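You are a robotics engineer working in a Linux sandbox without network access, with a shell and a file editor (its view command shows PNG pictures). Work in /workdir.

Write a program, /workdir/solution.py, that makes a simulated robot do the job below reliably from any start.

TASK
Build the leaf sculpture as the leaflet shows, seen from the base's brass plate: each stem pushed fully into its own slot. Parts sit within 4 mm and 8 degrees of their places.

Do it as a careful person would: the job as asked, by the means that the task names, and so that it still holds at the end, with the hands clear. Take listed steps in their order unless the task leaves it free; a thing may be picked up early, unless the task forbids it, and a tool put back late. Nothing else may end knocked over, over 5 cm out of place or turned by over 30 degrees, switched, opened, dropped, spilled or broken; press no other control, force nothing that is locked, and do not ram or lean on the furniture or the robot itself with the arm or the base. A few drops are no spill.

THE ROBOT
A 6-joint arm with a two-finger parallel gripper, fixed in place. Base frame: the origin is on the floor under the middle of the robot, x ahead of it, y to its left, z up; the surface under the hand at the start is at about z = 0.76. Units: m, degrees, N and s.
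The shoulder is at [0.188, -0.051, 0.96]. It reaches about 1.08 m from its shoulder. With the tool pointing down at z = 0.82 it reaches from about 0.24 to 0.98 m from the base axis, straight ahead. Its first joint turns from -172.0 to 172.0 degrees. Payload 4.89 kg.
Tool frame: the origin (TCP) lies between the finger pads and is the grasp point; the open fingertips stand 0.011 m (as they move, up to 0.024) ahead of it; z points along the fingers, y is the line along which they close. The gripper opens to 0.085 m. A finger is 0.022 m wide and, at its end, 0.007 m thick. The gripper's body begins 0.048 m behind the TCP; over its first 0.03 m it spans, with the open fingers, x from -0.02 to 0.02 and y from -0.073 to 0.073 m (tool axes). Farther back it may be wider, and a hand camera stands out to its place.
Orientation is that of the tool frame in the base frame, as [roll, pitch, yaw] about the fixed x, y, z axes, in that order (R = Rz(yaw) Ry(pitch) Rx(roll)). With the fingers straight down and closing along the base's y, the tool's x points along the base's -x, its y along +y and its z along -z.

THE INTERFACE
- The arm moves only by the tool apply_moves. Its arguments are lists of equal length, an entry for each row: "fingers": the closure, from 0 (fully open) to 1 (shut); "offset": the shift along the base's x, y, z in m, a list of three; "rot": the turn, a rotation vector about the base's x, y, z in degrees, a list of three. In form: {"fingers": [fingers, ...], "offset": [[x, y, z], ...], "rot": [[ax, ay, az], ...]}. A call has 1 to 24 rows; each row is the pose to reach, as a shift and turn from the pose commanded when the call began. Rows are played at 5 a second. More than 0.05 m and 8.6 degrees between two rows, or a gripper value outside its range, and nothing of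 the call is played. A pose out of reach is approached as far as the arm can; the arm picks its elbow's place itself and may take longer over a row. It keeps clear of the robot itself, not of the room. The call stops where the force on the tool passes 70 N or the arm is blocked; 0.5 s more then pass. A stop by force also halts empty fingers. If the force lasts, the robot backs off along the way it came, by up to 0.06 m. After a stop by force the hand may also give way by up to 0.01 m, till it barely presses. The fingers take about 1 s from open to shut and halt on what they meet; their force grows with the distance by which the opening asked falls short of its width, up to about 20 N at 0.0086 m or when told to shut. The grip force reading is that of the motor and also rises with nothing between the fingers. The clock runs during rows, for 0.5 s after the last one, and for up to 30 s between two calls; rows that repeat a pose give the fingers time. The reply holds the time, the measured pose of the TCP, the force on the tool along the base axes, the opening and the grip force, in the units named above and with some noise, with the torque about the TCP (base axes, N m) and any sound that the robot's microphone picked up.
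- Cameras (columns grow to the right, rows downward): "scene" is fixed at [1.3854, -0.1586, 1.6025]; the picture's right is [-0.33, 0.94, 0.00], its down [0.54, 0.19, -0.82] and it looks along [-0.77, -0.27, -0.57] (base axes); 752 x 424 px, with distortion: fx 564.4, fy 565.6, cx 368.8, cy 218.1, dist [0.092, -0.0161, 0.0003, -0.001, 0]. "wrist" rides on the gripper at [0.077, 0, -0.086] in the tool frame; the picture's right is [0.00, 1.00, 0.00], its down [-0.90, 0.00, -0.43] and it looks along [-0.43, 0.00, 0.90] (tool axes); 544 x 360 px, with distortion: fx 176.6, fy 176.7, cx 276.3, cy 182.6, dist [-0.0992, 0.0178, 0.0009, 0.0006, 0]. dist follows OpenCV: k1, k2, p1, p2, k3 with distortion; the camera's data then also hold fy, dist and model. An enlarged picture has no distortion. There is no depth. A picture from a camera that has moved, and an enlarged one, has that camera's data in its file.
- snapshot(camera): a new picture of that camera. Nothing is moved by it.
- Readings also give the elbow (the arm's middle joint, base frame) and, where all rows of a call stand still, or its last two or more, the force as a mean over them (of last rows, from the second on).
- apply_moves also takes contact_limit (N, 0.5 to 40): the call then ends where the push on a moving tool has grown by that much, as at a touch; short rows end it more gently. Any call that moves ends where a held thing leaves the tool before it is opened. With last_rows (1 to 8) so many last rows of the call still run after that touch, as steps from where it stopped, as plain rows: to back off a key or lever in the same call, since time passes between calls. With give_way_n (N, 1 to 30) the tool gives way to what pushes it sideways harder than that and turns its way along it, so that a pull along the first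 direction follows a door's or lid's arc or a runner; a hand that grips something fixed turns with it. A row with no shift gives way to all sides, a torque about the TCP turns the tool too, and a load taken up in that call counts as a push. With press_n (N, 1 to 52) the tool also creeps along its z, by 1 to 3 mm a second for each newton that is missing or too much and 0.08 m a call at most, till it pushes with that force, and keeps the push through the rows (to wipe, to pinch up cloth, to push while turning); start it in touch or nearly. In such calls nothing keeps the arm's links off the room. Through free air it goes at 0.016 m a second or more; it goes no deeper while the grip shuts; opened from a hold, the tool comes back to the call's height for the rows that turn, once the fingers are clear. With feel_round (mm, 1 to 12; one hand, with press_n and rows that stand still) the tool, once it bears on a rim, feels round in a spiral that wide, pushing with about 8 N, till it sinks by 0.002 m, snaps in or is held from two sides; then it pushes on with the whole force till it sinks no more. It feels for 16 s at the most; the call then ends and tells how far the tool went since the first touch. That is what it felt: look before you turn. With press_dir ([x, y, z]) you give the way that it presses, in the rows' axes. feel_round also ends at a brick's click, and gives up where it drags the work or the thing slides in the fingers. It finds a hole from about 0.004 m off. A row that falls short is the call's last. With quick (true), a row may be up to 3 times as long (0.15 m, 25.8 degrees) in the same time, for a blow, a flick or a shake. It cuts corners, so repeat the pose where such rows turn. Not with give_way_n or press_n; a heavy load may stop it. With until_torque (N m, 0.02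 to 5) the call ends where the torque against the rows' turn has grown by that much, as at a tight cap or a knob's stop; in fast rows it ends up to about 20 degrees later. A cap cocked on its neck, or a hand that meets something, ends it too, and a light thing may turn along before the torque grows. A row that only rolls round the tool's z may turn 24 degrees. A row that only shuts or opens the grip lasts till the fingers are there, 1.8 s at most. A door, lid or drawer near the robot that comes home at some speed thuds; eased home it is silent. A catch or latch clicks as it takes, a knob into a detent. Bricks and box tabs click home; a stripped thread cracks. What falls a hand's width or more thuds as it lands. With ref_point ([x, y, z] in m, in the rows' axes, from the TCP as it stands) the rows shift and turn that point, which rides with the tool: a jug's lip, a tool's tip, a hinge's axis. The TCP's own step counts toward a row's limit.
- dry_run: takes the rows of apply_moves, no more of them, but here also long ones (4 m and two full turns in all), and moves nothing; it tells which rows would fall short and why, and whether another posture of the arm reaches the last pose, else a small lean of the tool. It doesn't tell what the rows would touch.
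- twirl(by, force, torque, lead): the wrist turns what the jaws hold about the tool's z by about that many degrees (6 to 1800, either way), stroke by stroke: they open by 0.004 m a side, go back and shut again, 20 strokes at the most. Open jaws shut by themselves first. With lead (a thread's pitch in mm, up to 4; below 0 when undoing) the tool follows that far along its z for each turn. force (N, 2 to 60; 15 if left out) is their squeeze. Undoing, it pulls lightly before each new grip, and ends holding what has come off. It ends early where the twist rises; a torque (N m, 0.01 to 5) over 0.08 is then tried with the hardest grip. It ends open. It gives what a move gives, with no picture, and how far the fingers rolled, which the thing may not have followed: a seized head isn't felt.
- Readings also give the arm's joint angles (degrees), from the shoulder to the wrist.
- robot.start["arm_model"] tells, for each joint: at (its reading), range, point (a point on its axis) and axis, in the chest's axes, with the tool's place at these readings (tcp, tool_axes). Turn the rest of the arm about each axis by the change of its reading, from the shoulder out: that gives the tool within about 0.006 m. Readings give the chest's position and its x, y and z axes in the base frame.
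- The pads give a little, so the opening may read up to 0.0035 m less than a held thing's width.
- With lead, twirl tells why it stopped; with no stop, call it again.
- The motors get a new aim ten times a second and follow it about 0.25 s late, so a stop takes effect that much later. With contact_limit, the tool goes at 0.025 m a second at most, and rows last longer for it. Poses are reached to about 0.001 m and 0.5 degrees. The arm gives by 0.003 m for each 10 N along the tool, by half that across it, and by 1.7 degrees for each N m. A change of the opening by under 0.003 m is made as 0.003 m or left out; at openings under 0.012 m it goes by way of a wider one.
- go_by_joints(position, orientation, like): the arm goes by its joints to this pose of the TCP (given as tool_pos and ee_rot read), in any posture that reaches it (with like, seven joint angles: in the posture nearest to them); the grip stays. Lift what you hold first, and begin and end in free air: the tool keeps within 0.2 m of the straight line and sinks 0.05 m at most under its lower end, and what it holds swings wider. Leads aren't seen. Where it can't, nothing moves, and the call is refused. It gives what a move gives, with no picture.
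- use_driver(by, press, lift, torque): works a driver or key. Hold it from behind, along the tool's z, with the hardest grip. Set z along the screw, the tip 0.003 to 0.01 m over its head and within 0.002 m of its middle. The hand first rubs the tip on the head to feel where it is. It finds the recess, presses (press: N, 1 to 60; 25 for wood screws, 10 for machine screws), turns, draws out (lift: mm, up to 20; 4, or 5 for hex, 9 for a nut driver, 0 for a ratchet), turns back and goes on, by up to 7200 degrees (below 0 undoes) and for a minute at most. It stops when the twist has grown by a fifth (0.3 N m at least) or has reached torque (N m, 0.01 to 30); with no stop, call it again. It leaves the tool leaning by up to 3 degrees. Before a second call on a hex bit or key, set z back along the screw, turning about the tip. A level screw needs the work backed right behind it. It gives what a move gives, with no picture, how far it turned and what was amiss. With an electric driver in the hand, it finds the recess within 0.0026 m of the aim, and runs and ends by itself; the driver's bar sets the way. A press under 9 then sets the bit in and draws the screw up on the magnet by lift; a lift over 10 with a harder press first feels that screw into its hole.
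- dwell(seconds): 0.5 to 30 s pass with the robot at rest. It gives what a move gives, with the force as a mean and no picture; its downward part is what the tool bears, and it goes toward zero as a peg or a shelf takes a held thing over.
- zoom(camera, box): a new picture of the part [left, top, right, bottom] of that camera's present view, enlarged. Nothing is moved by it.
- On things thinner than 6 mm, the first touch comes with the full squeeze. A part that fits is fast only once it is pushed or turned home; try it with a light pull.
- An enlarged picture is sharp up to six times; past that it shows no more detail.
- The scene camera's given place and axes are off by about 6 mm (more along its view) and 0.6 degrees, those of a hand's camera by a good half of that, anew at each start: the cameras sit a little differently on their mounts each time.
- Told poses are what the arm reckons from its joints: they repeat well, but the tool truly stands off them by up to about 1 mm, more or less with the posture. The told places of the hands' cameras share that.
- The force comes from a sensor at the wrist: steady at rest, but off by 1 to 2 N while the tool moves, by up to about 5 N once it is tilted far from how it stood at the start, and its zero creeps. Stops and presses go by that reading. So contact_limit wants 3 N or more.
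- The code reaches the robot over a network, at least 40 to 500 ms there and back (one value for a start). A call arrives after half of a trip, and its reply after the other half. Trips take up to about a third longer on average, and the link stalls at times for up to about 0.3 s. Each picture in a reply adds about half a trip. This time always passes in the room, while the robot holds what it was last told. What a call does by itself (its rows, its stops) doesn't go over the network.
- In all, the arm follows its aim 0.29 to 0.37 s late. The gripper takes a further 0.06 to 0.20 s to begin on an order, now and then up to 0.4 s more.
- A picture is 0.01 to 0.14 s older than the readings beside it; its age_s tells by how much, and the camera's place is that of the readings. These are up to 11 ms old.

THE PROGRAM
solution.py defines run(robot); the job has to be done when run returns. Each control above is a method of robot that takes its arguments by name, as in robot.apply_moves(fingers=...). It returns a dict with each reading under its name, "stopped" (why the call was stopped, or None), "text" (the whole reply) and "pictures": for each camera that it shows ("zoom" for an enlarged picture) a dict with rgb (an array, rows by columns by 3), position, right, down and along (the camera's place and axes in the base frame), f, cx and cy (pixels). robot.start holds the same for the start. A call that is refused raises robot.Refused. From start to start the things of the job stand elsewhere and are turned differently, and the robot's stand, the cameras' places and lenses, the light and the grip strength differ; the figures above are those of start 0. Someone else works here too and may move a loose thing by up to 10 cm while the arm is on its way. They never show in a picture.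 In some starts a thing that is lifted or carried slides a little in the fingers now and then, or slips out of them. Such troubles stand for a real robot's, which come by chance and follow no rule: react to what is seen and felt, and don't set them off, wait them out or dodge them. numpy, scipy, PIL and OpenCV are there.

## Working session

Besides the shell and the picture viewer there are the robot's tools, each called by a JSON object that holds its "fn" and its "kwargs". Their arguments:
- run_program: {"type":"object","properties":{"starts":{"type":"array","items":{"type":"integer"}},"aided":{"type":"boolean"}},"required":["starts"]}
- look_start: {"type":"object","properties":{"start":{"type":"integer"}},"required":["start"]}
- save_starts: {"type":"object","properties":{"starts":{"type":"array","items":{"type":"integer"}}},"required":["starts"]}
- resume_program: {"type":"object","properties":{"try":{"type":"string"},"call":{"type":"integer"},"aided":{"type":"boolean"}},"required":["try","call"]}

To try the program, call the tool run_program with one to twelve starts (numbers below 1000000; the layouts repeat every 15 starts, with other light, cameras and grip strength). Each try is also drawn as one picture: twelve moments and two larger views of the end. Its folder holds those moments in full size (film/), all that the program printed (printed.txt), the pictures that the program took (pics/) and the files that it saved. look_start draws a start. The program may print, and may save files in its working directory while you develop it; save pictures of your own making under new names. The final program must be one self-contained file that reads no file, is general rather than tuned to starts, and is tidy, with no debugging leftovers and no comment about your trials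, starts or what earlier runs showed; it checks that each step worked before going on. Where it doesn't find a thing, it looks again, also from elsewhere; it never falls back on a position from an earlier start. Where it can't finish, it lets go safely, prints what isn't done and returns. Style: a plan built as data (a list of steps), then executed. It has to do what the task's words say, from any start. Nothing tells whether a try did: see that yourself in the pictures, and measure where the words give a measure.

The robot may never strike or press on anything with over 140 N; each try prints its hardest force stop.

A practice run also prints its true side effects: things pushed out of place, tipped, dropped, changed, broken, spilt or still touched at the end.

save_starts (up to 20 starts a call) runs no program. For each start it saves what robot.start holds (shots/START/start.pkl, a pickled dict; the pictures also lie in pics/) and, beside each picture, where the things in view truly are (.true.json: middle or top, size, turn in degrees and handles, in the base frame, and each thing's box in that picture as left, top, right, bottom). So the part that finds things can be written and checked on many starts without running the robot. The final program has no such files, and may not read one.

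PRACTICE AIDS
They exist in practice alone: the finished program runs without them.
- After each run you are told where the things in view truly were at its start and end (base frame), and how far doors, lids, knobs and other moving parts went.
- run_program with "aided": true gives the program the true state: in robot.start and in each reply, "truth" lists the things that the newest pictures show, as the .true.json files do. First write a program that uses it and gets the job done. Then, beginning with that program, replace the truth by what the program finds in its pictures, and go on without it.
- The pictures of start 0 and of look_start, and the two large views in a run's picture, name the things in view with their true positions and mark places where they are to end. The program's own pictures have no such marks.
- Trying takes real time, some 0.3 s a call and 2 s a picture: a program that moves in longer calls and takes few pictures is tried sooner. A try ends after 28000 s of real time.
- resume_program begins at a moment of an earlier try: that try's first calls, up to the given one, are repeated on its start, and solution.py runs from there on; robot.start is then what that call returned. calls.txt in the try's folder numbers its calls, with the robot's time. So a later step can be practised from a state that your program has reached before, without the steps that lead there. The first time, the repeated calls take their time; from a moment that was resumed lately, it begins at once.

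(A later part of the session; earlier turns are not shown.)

View /workdir/v/m0.png

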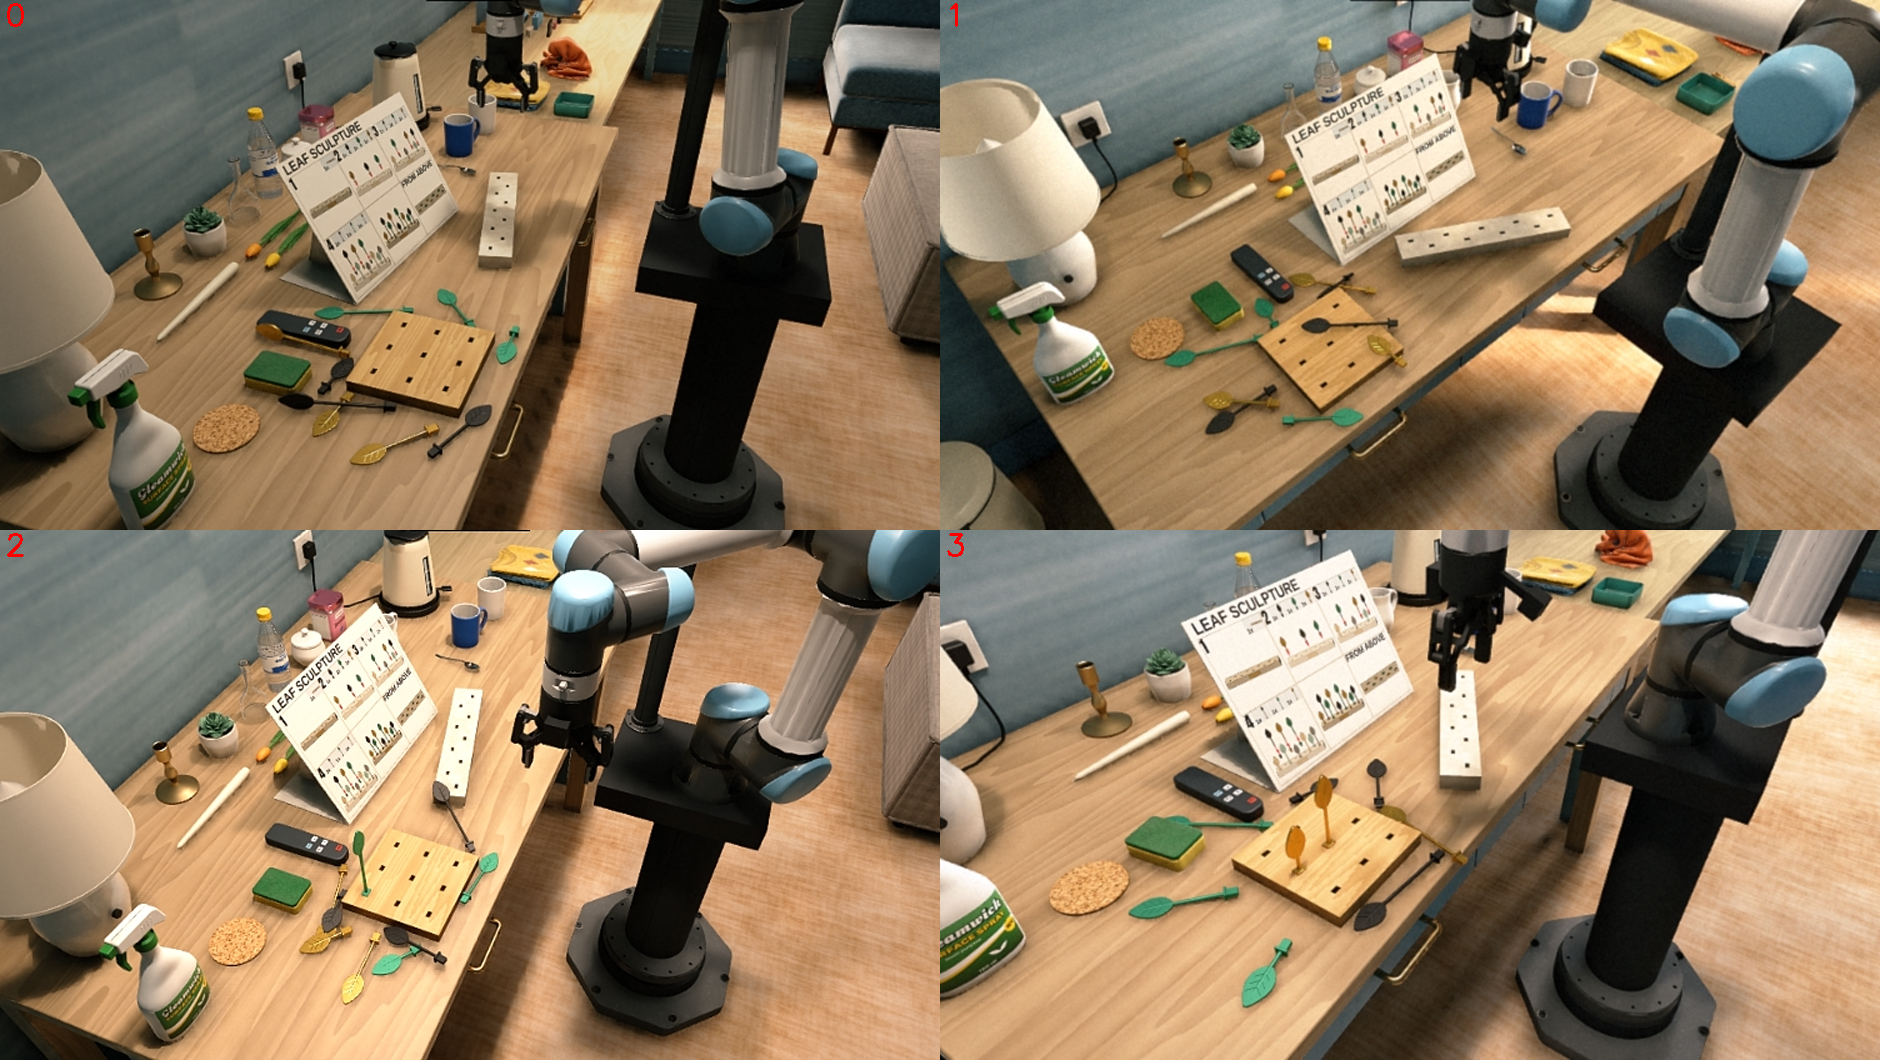

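View /workdir/v/m1.png

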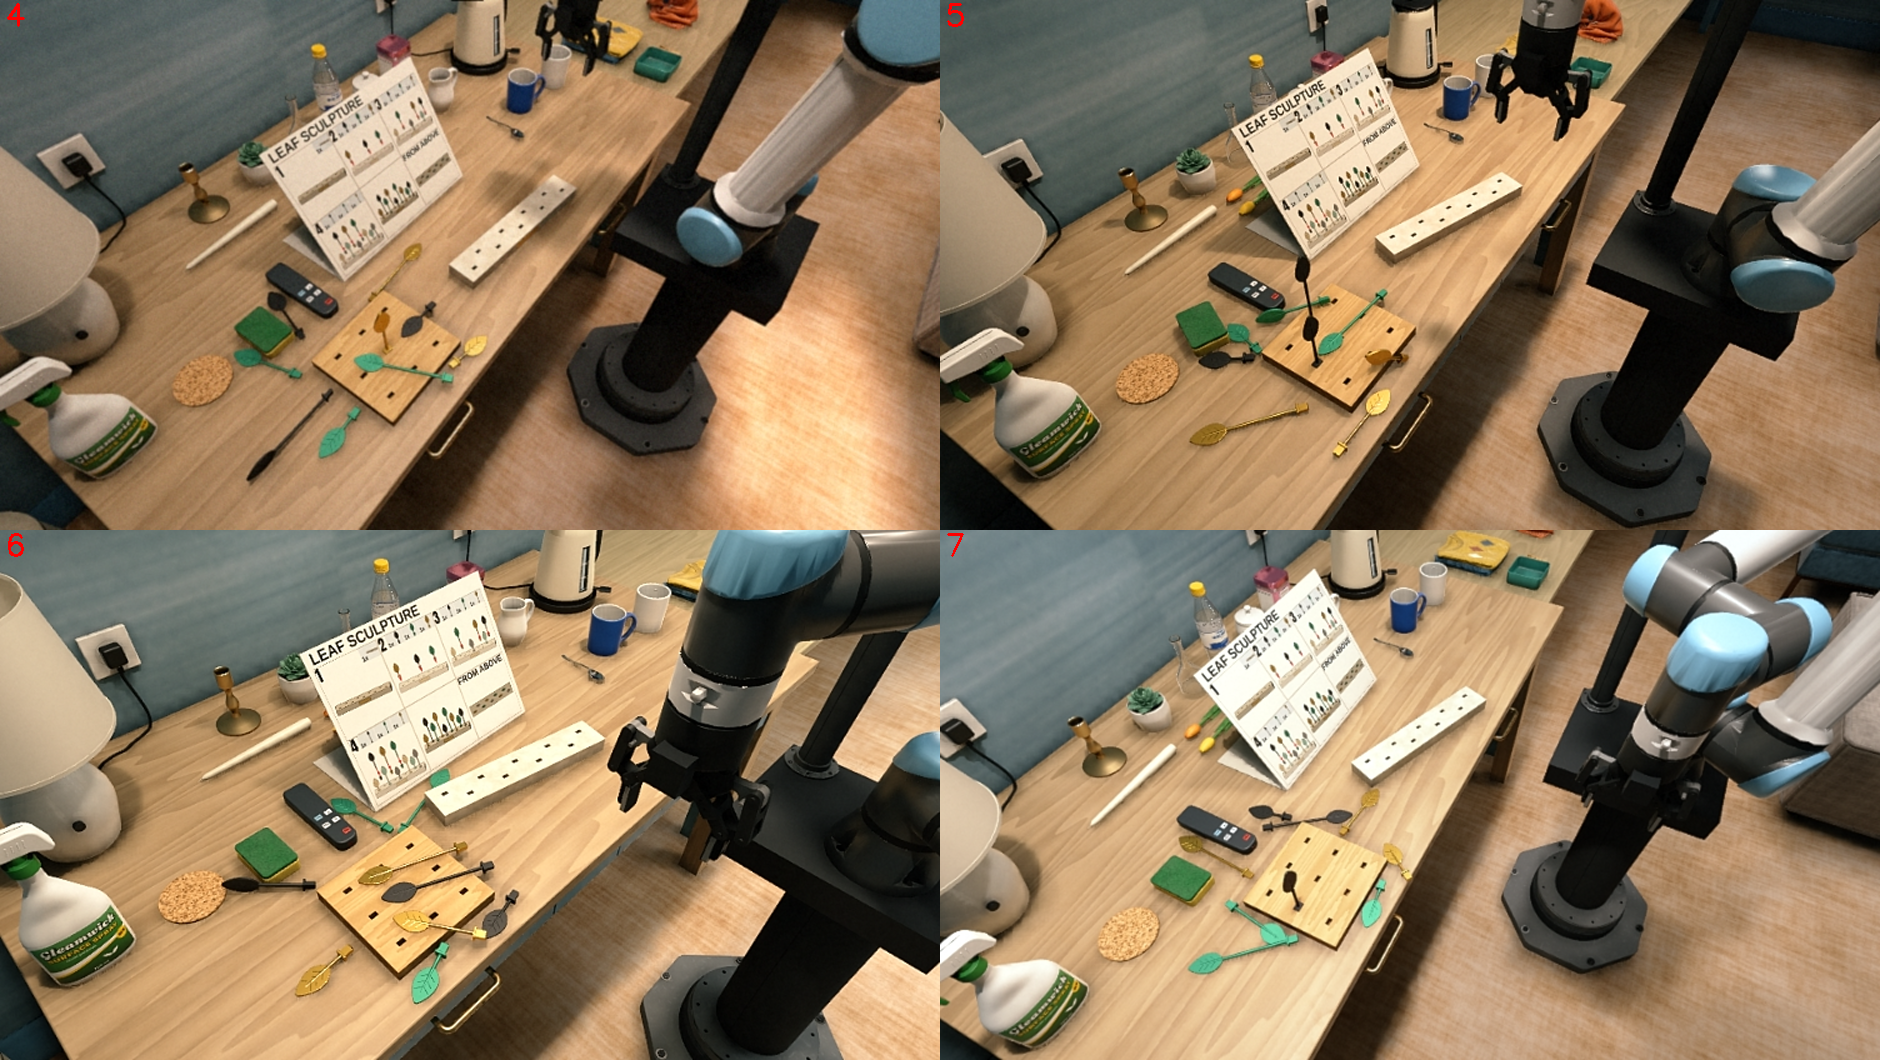

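View /workdir/v/m2.png

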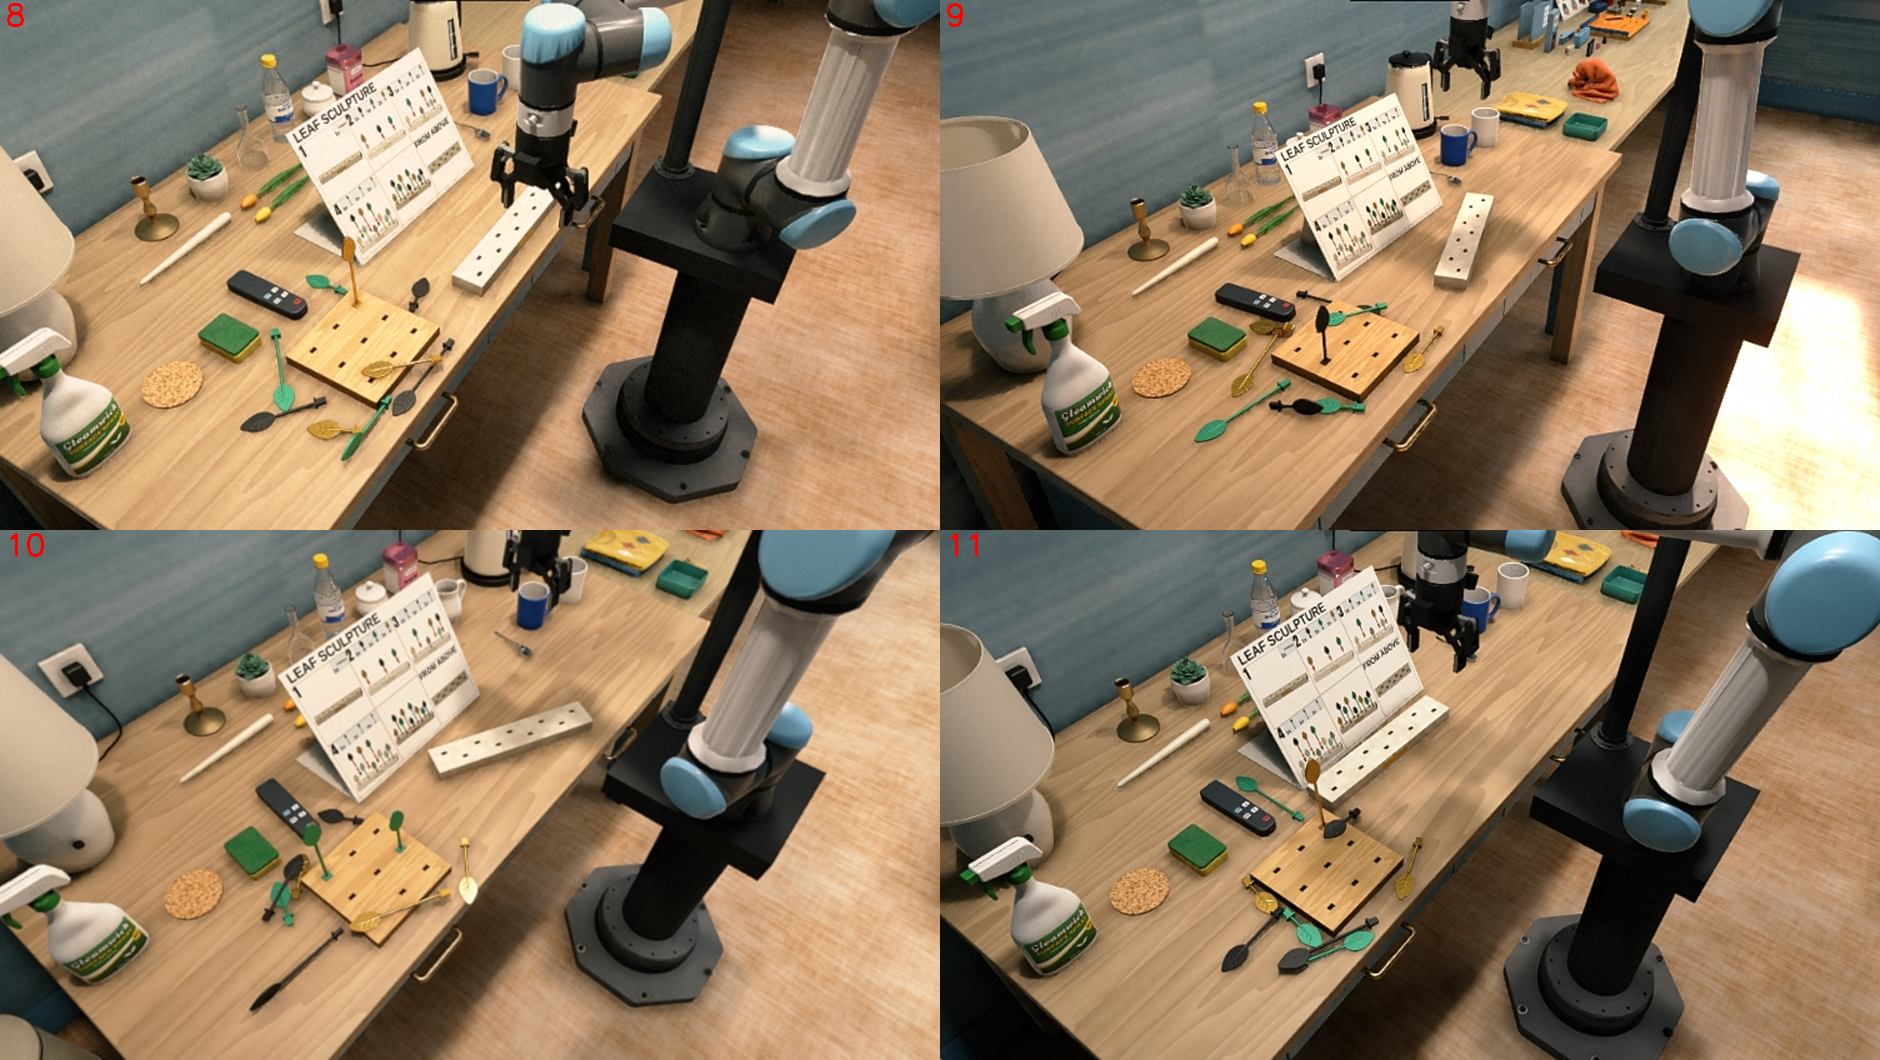

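View /workdir/v/m3.png

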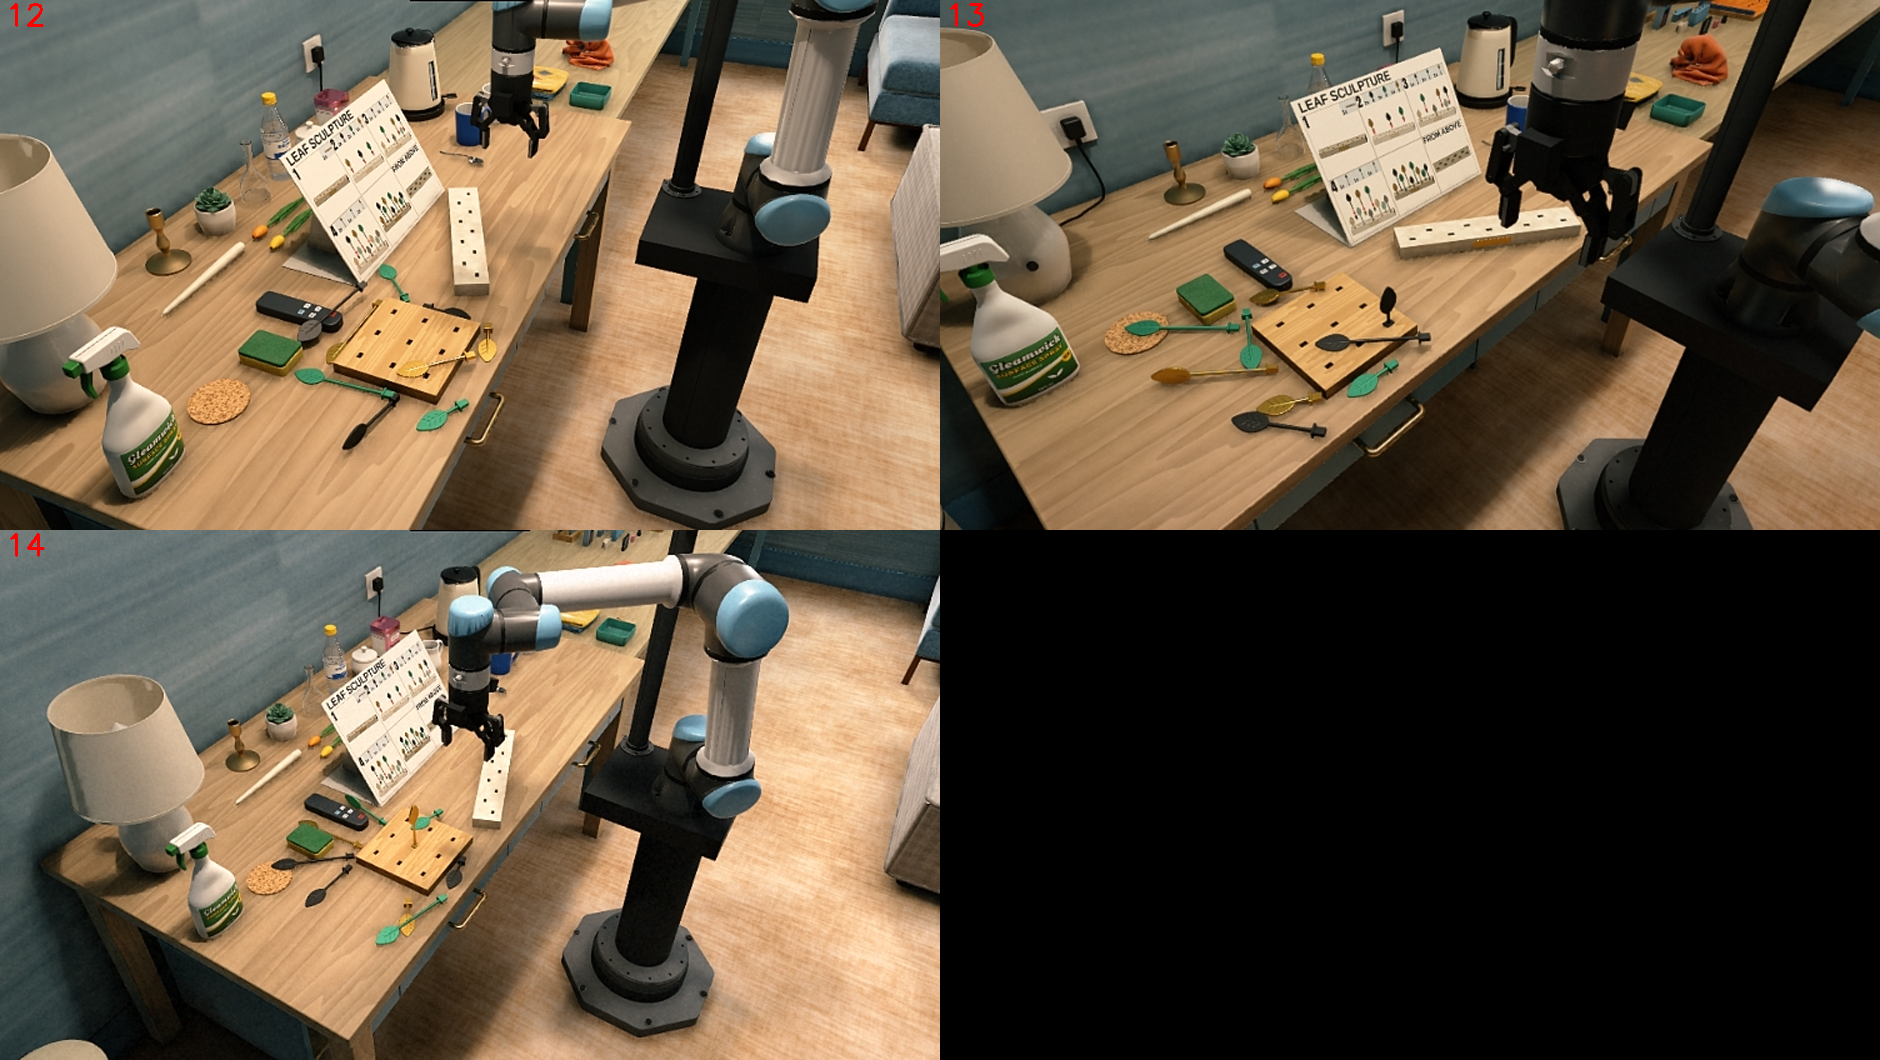

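```bash
cd /workdir; python3 - <<'E'
import json
for i in range(3,15):
    t=json.load(open(f'/workdir/shots/{i}/pics/000_scene.true.json'))['things']
    print(i)
    s=''
    for a in t:
        if 'drawer' in a['name'] or a['name'] in('mug','teaspoon') or 'size' not in a: continue
        s+=' | %s %s %s %s'%(a['name'].replace(' leaf stem','').replace('sculpture ',''),a['centre'],a.get('yaw'),a.get('tilt'))
    print(s)
E
```

```text
3
 | base [0.397, 0.174, 0.776] -59.0 0 | short gold [0.382, 0.65, 0.818] -93.0 0 | short green [0.313, 0.79, 0.765] -169.0 93 | short black [0.502, 0.478, 0.765] -13.0 93 | medium gold [0.382, 0.585, 0.84] -90.0 0 | medium green [0.488, 0.768, 0.765] 137.0 92 | medium black [0.426, 0.4, 0.765] 38.0 92 | tall gold [0.294, 0.469, 0.765] 77.0 92 | tall green [0.578, 0.634, 0.765] 120.0 92 | tall black [0.253, 0.583, 0.765] 173.0 92 | leaf packing block [0.382, 0.585, 0.772] -90.0 0
4
 | base [0.269, -0.406, 0.776] 174.0 0 | short gold [0.588, -0.312, 0.765] -100.0 93 | short green [0.847, -0.4, 0.765] 93.0 93 | short black [0.599, -0.427, 0.787] 89.0 91 | medium gold [0.685, -0.432, 0.84] 174.0 0 | medium green [0.833, -0.602, 0.765] 15.0 92 | medium black [0.737, -0.659, 0.765] 165.0 92 | tall gold [0.521, -0.553, 0.765] -84.0 92 | tall green [0.699, -0.381, 0.787] -156.0 90 | tall black [0.895, -0.462, 0.774] -178.0 86
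5
 | base [0.165, -0.538, 0.776] -19.0 0 | short gold [0.578, -0.433, 0.794] 151.0 53 | short green [0.67, -0.693, 0.765] -10.0 93 | short black [0.721, -0.684, 0.765] 35.0 93 | medium gold [0.686, -0.407, 0.765] -91.0 92 | medium green [0.58, -0.649, 0.784] 138.0 99 | medium black [0.65, -0.532, 0.84] -180.0 0 | tall gold [0.789, -0.559, 0.765] 50.0 92 | tall green [0.541, -0.534, 0.787] 86.0 90 | tall black [0.585, -0.597, 0.863] -180.0 0
6
 | base [0.291, -0.55, 0.776] -11.0 0 | short gold [0.802, -0.469, 0.765] 92.0 93 | short green [0.695, -0.358, 0.765] 111.0 93 | short black [0.55, -0.355, 0.765] 102.0 93 | medium gold [0.643, -0.395, 0.787] -147.0 90 | medium green [0.574, -0.679, 0.765] -169.0 92 | medium black [0.778, -0.65, 0.774] 139.0 85 | tall gold [0.59, -0.513, 0.787] 69.0 90 | tall green [0.466, -0.625, 0.765] 111.0 92 | tall black [0.586, -0.458, 0.787] -114.0 90
7
 | base [0.188, -0.515, 0.776] -20.0 0 | short gold [0.521, -0.409, 0.765] -33.0 93 | short green [0.622, -0.405, 0.765] -81.0 93 | short black [0.541, -0.706, 0.765] 12.0 93 | medium gold [0.447, -0.538, 0.765] 87.0 92 | medium green [0.754, -0.581, 0.765] 174.0 92 | medium black [0.7, -0.521, 0.84] -179.0 0 | tall gold [0.677, -0.739, 0.765] 178.0 92 | tall green [0.809, -0.564, 0.765] 42.0 92 | tall black [0.52, -0.623, 0.765] -141.0 92
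8
 | base [0.274, -0.397, 0.776] -180.0 0 | short gold [0.852, -0.416, 0.765] 25.0 93 | short green [0.594, -0.648, 0.765] -180.0 93 | short black [0.522, -0.473, 0.765] 108.0 93 | medium gold [0.699, -0.389, 0.787] 44.0 90 | medium green [0.827, -0.371, 0.774] 4.0 85 | medium black [0.871, -0.512, 0.765] -128.0 92 | tall gold [0.62, -0.547, 0.863] 180.0 0 | tall green [0.801, -0.583, 0.765] 137.0 92 | tall black [0.685, -0.352, 0.765] 90.0 92 | leaf packing block [0.685, -0.482, 0.772] 180.0 0
9
 | base [0.172, -0.524, 0.776] -163.0 0 | short gold [0.663, -0.693, 0.771] -164.0 100 | short green [0.764, -0.461, 0.765] 24.0 93 | short black [0.808, -0.512, 0.775] 108.0 79 | medium gold [0.554, -0.41, 0.765] 92.0 92 | medium green [0.562, -0.57, 0.787] 56.0 90 | medium black [0.7, -0.532, 0.84] 180.0 0 | tall gold [0.746, -0.653, 0.765] 105.0 92 | tall green [0.853, -0.59, 0.765] -103.0 92 | tall black [0.527, -0.634, 0.765] -169.0 92 | leaflet [0.25, -0.765, 0.893] 177.0 0
10
 | base [0.196, -0.437, 0.776] -27.0 0 | short gold [0.726, -0.549, 0.765] -50.0 94 | short green [0.782, -0.53, 0.765] -25.0 93 | short black [0.584, -0.588, 0.765] 25.0 93 | medium gold [0.515, -0.311, 0.765] 133.0 92 | medium green [0.57, -0.432, 0.84] -180.0 0 | medium black [0.76, -0.554, 0.769] -67.0 92 | tall gold [0.664, -0.345, 0.787] -119.0 90 | tall green [0.7, -0.497, 0.863] -180.0 0 | tall black [0.846, -0.411, 0.774] 177.0 86 | leaflet [0.326, -0.683, 0.893] -179.0 0 | milk jug [-0.08, -0.84, 0.81] -180.0 0 | tumbler [0.07, -0.87, 0.806] 180.0 0
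11
 | base [0.226, -0.547, 0.776] 177.0 0 | short gold [0.651, -0.492, 0.765] 170.0 93 | short green [0.655, -0.386, 0.765] 172.0 93 | short black [0.444, -0.474, 0.788] -93.0 86 | medium gold [0.435, -0.316, 0.765] 112.0 92 | medium green [0.651, -0.314, 0.765] -117.0 92 | medium black [0.721, -0.437, 0.768] 90.0 95 | tall gold [0.47, -0.505, 0.863] 180.0 6 | tall green [0.468, -0.65, 0.765] 179.0 92 | tall black [0.65, -0.328, 0.772] -111.0 86 | leaflet [0.2, -0.705, 0.893] 180.0 0 | leaf packing block [0.535, -0.432, 0.772] 180.0 0
12
 | base [0.27, -0.572, 0.776] -154.0 0 | short gold [0.56, -0.408, 0.765] 109.0 93 | short green [0.754, -0.412, 0.765] 57.0 93 | short black [0.512, -0.513, 0.765] -175.0 93 | medium gold [0.669, -0.461, 0.787] -138.0 90 | medium green [0.467, -0.651, 0.765] -42.0 92 | medium black [0.817, -0.508, 0.774] 171.0 85 | tall gold [0.628, -0.649, 0.765] 88.0 92 | tall green [0.756, -0.599, 0.765] 4.0 92 | tall black [0.618, -0.701, 0.789] 81.0 94 | leaflet [0.297, -0.803, 0.893] -180.0 0 | leaf packing block [0.635, -0.532, 0.772] 180.0 0
13
 | base [0.183, -0.474, 0.776] 147.0 0 | short gold [0.729, -0.415, 0.765] 56.0 93 | short green [0.609, -0.361, 0.765] -94.0 93 | short black [0.52, -0.417, 0.818] -180.0 0 | medium gold [0.589, -0.611, 0.778] 47.0 103 | medium green [0.697, -0.574, 0.765] 151.0 92 | medium black [0.765, -0.394, 0.765] -146.0 92 | tall gold [0.778, -0.538, 0.774] -37.0 86 | tall green [0.763, -0.671, 0.768] 46.0 89 | tall black [0.566, -0.405, 0.787] -130.0 90
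14
 | base [0.201, -0.451, 0.776] -158.0 0 | short gold [0.708, -0.387, 0.765] -58.0 93 | short green [0.448, -0.505, 0.787] -107.0 91 | short black [0.542, -0.363, 0.765] 101.0 93 | medium gold [0.535, -0.482, 0.84] 180.0 0 | medium green [0.488, -0.663, 0.774] 82.0 85 | medium black [0.725, -0.588, 0.765] -95.0 92 | tall gold [0.594, -0.691, 0.765] 2.0 92 | tall green [0.71, -0.373, 0.769] -108.0 92 | tall black [0.686, -0.665, 0.767] -138.0 89 | leaf packing block [0.535, -0.482, 0.772] 180.0 0
```

```bash
cd /workdir; cat > solution.py <<'E'
import numpy as np, cv2, pickle
def run(robot):
    s=robot.start
    print(s.keys())
    tr=s.get('truth')
    print(tr)
    things = tr['scene'] if isinstance(tr,dict) else tr
    out=[]
    for t in things:
        if t['name'] in('sculpture leaflet','sculpture base','medium gold leaf stem','short green leaf stem') and 'box' in t:
            b=t['box']
            r=robot.zoom(camera='scene',box=[max(0,b[0]-3),max(0,b[1]-3),b[2]+3,b[3]+3])
            p=r['pictures']['zoom']
            print(t['name'],{k:(v if k!='rgb' else v.shape) for k,v in p.items()})
            print(r['text'])
E
```

```text
(no output)
```

{"fn": "run_program", "kwargs": {"starts": [13], "aided": true}}

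```text
start 13: the program ran to its end; ended at 0 s after 0 calls; force stops 0; side effects: none; picture: runs/003_start13/film.png
truly, at the start (base frame, m): sculpture base middle [0.183, -0.474, 0.776], turned 147.0 degrees; short gold leaf stem middle [0.729, -0.415, 0.765], turned 56.0 degrees; short green leaf stem middle [0.609, -0.361, 0.765], turned -94.0 degrees; short black leaf stem middle [0.52, -0.417, 0.818], turned -180.0 degrees; medium gold leaf stem middle [0.589, -0.611, 0.778], turned 47.0 degrees; medium green leaf stem middle [0.697, -0.574, 0.765], turned 151.0 degrees; medium black leaf stem middle [0.765, -0.394, 0.765], turned -146.0 degrees; tall gold leaf stem middle [0.778, -0.538, 0.774], turned -37.0 degrees; tall green leaf stem middle [0.763, -0.671, 0.768], turned 46.0 degrees; tall black leaf stem middle [0.566, -0.405, 0.787], turned -130.0 degrees
truly, at the end (base frame, m): sculpture base middle [0.183, -0.474, 0.776], turned 147.0 degrees; short gold leaf stem middle [0.729, -0.415, 0.765], turned 56.0 degrees; short green leaf stem middle [0.609, -0.361, 0.765], turned -94.0 degrees; short black leaf stem middle [0.52, -0.417, 0.818], turned -180.0 degrees; medium gold leaf stem middle [0.589, -0.611, 0.778], turned 47.0 degrees; medium green leaf stem middle [0.697, -0.574, 0.765], turned 151.0 degrees; medium black leaf stem middle [0.765, -0.394, 0.765], turned -146.0 degrees; tall gold leaf stem middle [0.778, -0.538, 0.774], turned -37.0 degrees; tall green leaf stem middle [0.763, -0.671, 0.768], turned 46.0 degrees; tall black leaf stem middle [0.566, -0.405, 0.787], turned -130.0 degrees
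dict_keys(['stopped', 'text', 'clock', 'tool_pos', 'ee_rot', 'ft_force', 'wrist_torque', 'grip_width', 'grip_force', 'joint angles', 'elbow', 'chest position', 'chest axes', 'truth', 'pictures', 'arm_model'])
[{'name': 'sculpture base', 'centre': [0.183, -0.474, 0.776], 'size': [0.38, 0.07, 0.032], 'yaw': 147.0, 'tilt': 0, 'foot_top_z': [0.76, 0.792]}, {'name': 'short gold leaf stem', 'centre': [0.729, -0.415, 0.765], 'size': [0.036, 0.013, 0.099], 'yaw': 56.0, 'tilt': 93, 'foot_top_z': [0.756, 0.774]}, {'name': 'short green leaf stem', 'centre': [0.609, -0.361, 0.765], 'size': [0.036, 0.013, 0.099], 'yaw': -94.0, 'tilt': 93, 'foot_top_z': [0.756, 0.774]}, {'name': 'short black leaf stem', 'centre': [0.52, -0.417, 0.818], 'size': [0.036, 0.013, 0.099], 'yaw': -180.0, 'tilt': 0, 'foot_top_z': [0.768, 0.867]}, {'name': 'medium gold leaf stem', 'centre': [0.589, -0.611, 0.778], 'size': [0.036, 0.013, 0.144], 'yaw': 47.0, 'tilt': 103, 'foot_top_z': [0.756, 0.801]}, {'name': 'medium green leaf stem', 'centre': [0.697, -0.574, 0.765], 'size': [0.036, 0.013, 0.144], 'yaw': 151.0, 'tilt': 92, 'foot_top_z': [0.755, 0.774]}, {'name': 'medium black leaf stem', 'centre': [0.765, -0.394, 0.765], 'size': [0.036, 0.013, 0.144], 'yaw': -146.0, 'tilt': 92, 'foot_top_z': [0.755, 0.774]}, {'name': 'tall gold leaf stem', 'centre': [0.778, -0.538, 0.774], 'size': [0.036, 0.013, 0.189], 'yaw': -37.0, 'tilt': 86, 'foot_top_z': [0.75, 0.798]}, {'name': 'tall green leaf stem', 'centre': [0.763, -0.671, 0.768], 'size': [0.036, 0.013, 0.189], 'yaw': 46.0, 'tilt': 89, 'foot_top_z': [0.76, 0.777]}, {'name': 'tall black leaf stem', 'centre': [0.566, -0.405, 0.787], 'size': [0.036, 0.013, 0.189], 'yaw': -130.0, 'tilt': 90, 'foot_top_z': [0.779, 0.794]}]
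```

```bash
cd /workdir; cat > solution.py <<'E'
import numpy as np, cv2, pickle
def proj(p,X):
    d=np.array(X)-p['position']; z=d@p['along']
    return p['cx']+p['f']*(d@p['right'])/z, p['cy']+p['f']*(d@p['down'])/z, p['f']/z
def run(robot):
    s=robot.start
    sc=s['pictures']['scene']
    T={t['name']:t for t in s['truth']}
    b=np.array(T['sculpture base']['centre'])
    def z(X,w):
        u,v,k=proj(sc,X)
        h=k*w
        r=robot.zoom(camera='scene',box=[int(u-h),int(v-h*.75),int(u+h),int(v+h*.75)])
        p=r['pictures']['zoom']
        print({k:(v if k!='rgb' else v.shape) for k,v in p.items()})
        print(r['text'])
    z([0.28,-0.74,0.89],0.26)
    z(b,0.2)
    for n in ['short gold leaf stem','short green leaf stem','medium black leaf stem','short black leaf stem']:
        z(T[n]['centre'],0.08)
E
```

```text
(no output)
```

{"fn": "run_program", "kwargs": {"starts": [13], "aided": true}}

```text
start 13: the program ran to its end; ended at 1 s after 6 calls; force stops 0; side effects: none; picture: runs/004_start13/film.png
truly, at the start (base frame, m): sculpture base middle [0.183, -0.474, 0.776], turned 147.0 degrees; short gold leaf stem middle [0.729, -0.415, 0.765], turned 56.0 degrees; short green leaf stem middle [0.609, -0.361, 0.765], turned -94.0 degrees; short black leaf stem middle [0.52, -0.417, 0.818], turned -180.0 degrees; medium gold leaf stem middle [0.589, -0.611, 0.778], turned 47.0 degrees; medium green leaf stem middle [0.697, -0.574, 0.765], turned 151.0 degrees; medium black leaf stem middle [0.765, -0.394, 0.765], turned -146.0 degrees; tall gold leaf stem middle [0.778, -0.538, 0.774], turned -37.0 degrees; tall green leaf stem middle [0.763, -0.671, 0.768], turned 46.0 degrees; tall black leaf stem middle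 [0.566, -0.405, 0.787], turned -130.0 degrees
truly, at the end (base frame, m): sculpture base middle [0.183, -0.474, 0.776], turned 147.0 degrees; short gold leaf stem middle [0.729, -0.415, 0.765], turned 56.0 degrees; short green leaf stem middle [0.609, -0.361, 0.765], turned -94.0 degrees; short black leaf stem middle [0.52, -0.417, 0.818], turned -180.0 degrees; medium gold leaf stem middle [0.589, -0.611, 0.778], turned 47.0 degrees; medium green leaf stem middle [0.697, -0.574, 0.765], turned 151.0 degrees; medium black leaf stem middle [0.765, -0.394, 0.765], turned -146.0 degrees; tall gold leaf stem middle [0.778, -0.538, 0.774], turned -37.0 degrees; tall green leaf stem middle [0.763, -0.671, 0.768], turned 46.0 degrees; tall black leaf stem middle [0.566, -0.405, 0.787], turned -130.0 degrees
{'position': array([1.0005, 0.0962, 1.472 ]), 'right': array([-0.7132,  0.7009,  0.    ]), 'down': array([ 0.4409,  0.4486, -0.7774]), 'along': array([-0.5449, -0.5545, -0.629 ]), 'f': 1339.5, 'cx': 454.8, 'cy': 472.0, 'age_s': 0.018, 'rgb': (421, 752, 3)}
2.88 times; it has an f, cx and cy of its own
{'position': array([1.0005, 0.0962, 1.472 ]), 'right': array([-0.7132,  0.7009,  0.    ]), 'down': array([ 0.4409,  0.4486, -0.7774]), 'along': array([-0.5449, -0.5545, -0.629 ]), 'f': 1679.3, 'cx': 122.7, 'cy': 316.5, 'age_s': 0.023, 'rgb': (421, 752, 3)}
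3.61 times; it has an f, cx and cy of its own
{'position': array([1.0005, 0.0962, 1.472 ]), 'right': array([-0.7132,  0.7009,  0.    ]), 'down': array([ 0.4409,  0.4486, -0.7774]), 'along': array([-0.5449, -0.5545, -0.629 ]), 'f': 3084.9, 'cx': 955.8, 'cy': -484.4, 'age_s': 0.033, 'rgb': (421, 752, 3)}
6.63 times; it has an f, cx and cy of its own
{'position': array([1.0005, 0.0962, 1.472 ]), 'right': array([-0.7132,  0.7009,  0.    ]), 'down': array([ 0.4409,  0.4486, -0.7774]), 'along': array([-0.5449, -0.5545, -0.629 ]), 'f': 3238.7, 'cx': 526.9, 'cy': -394.1, 'age_s': 0.018, 'rgb': (421, 752, 3)}
6.96 times; it has an f, cx and cy of its own
{'position': array([1.0005, 0.0962, 1.472 ]), 'right': array([-0.7132,  0.7009,  0.    ]), 'down': array([ 0.4409,  0.4486, -0.7774]), 'along': array([-0.5449, -0.5545, -0.629 ]), 'f': 3000.1, 'cx': 992.6, 'cy': -578.3, 'age_s': 0.041, 'rgb': (421, 752, 3)}
6.45 times; it has an f, cx and cy of its own
{'position': array([1.0005, 0.0962, 1.472 ]), 'right': array([-0.7132,  0.7009,  0.    ]), 'down': array([ 0.4409,  0.4486, -0.7774]), 'along': array([-0.5449, -0.5545, -0.629 ]), 'f': 3389.4, 'cx': 439.9, 'cy': -21.5, 'age_s': 0.047, 'rgb': (421, 752, 3)}
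7.29 times; it has an f, cx and cy of its own
```

```bash
cd /workdir; ls -R runs/004_start13; cat runs/004_start13/calls.txt; cat > mm.py <<'E'
import sys,cv2,numpy as np
# mm.py out cols scale files...
out,cols,sc=sys.argv[1],int(sys.argv[2]),float(sys.argv[3])
ims=[cv2.imread(f) for f in sys.argv[4:]]
ims=[cv2.resize(i,None,fx=sc,fy=sc,interpolation=cv2.INTER_CUBIC if sc>1 else cv2.INTER_AREA) for i in ims]
H=max(i.shape[0] for i in ims);W=max(i.shape[1] for i in ims)
rows=(len(ims)+cols-1)//cols
M=np.zeros((rows*H,cols*W,3),np.uint8)
for k,i in enumerate(ims):
    y,x=k//cols*H,k%cols*W
    M[y:y+i.shape[0],x:x+i.shape[1]]=i
    cv2.putText(M,sys.argv[4+k].split('/')[-1][:-4],(x+3,y+14),0,0.5,(255,0,255),1)
cv2.imwrite(out,M)
E
python3 mm.py v/a.png 2 1.2 runs/004_start13/pics/*zoom*.png
```

```text
runs/004_start13:
calls.txt
film
film.png
pics
printed.txt
solution.py

runs/004_start13/film:
00_0s.png
01_0s.png
02_0s.png
03_0s.png
04_0s.png
05_0s.png
06_1s.png
07_1s.png
08_1s.png
09_1s.png
10_1s.png
11_1s.png

runs/004_start13/pics:
000_scene.json
000_scene.png
000_wrist.json
000_wrist.png
001_zoom.json
001_zoom.png
002_zoom.json
002_zoom.png
003_zoom.json
003_zoom.png
004_zoom.json
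004_zoom.png
005_zoom.json
005_zoom.png
006_zoom.json
006_zoom.png
1 0.1 s zoom
2 0.3 s zoom
3 0.5 s zoom
4 0.8 s zoom
5 0.9 s zoom
6 1.2 s zoom
```

View /workdir/v/a.png

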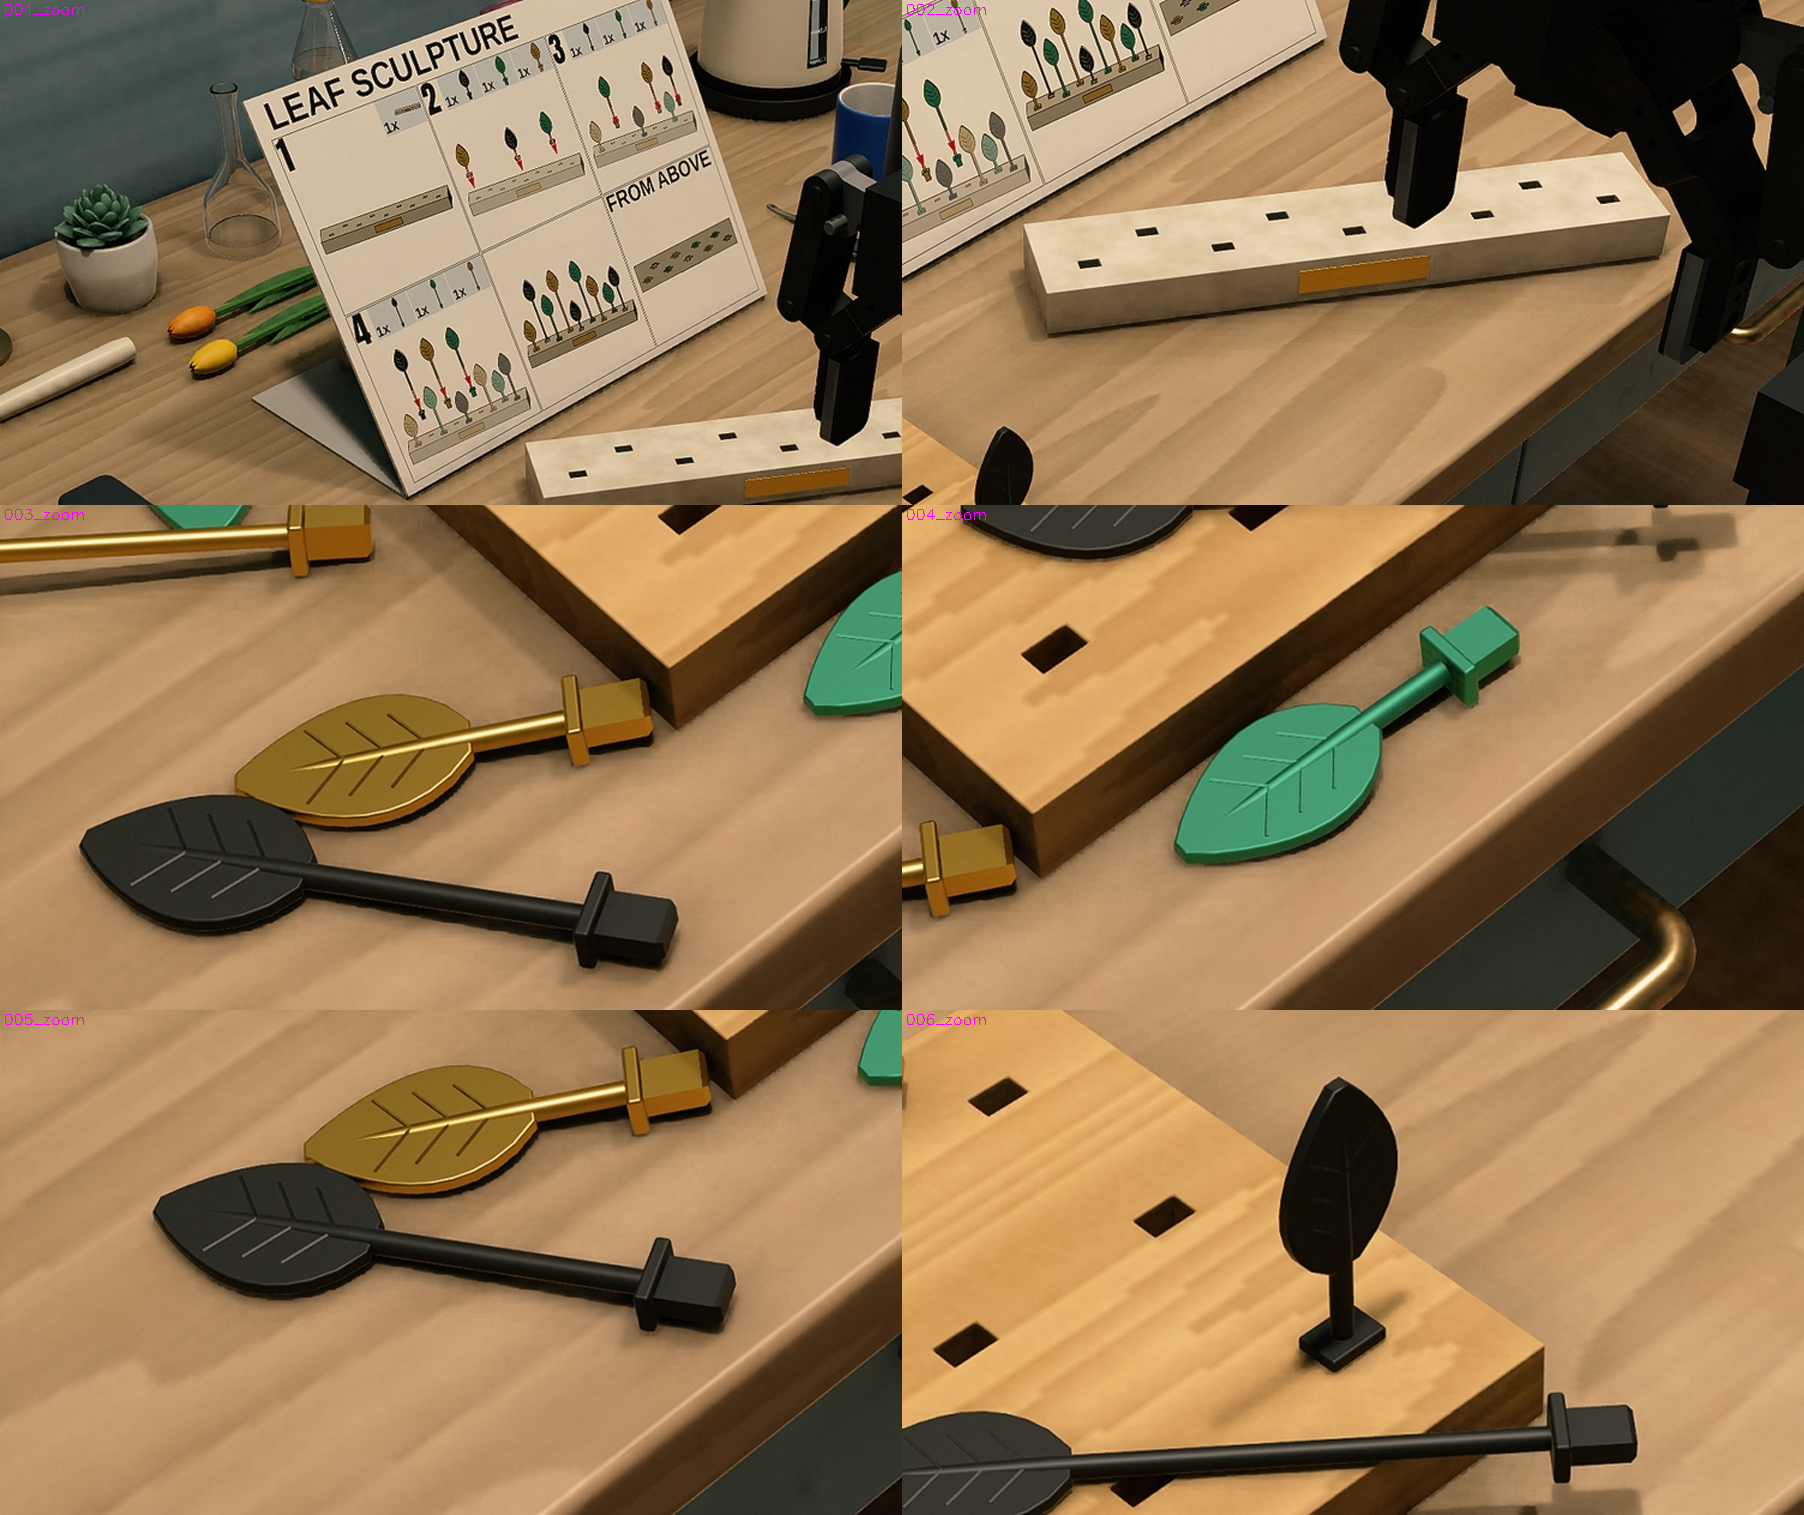

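```bash
cd /workdir; cat > solution.py <<'E'
import numpy as np, cv2, pickle
def proj(p,X):
    d=np.array(X)-p['position']; z=d@p['along']
    return p['cx']+p['f']*(d@p['right'])/z, p['cy']+p['f']*(d@p['down'])/z, p['f']/z
def run(robot):
    s=robot.start
    sc=s['pictures']['scene']
    im=sc['rgb'].astype(np.float32)
    T={t['name']:t for t in s['truth']}
    blk=np.mean([t['centre'] for n,t in T.items() if 'stem' in n],0)
    # leaflet: biggest bright low-saturation blob with dark print
    g=im.mean(2)
    hp=cv2.GaussianBlur(g,(0,0),2.5)-cv2.GaussianBlur(g,(0,0),.6)
    mx=cv2.dilate(g,np.ones((7,7)))
    e=cv2.GaussianBlur(np.abs(hp)*(mx/255)**2,(0,0),22)
    e[300:]=0
    v,u=np.unravel_index(e.argmax(),e.shape)
    r=robot.zoom(camera='scene',box=[int(u-120),int(v-70),int(u+120),int(v+100)])
    print(u,v)
E
```

```text
(no output)
```

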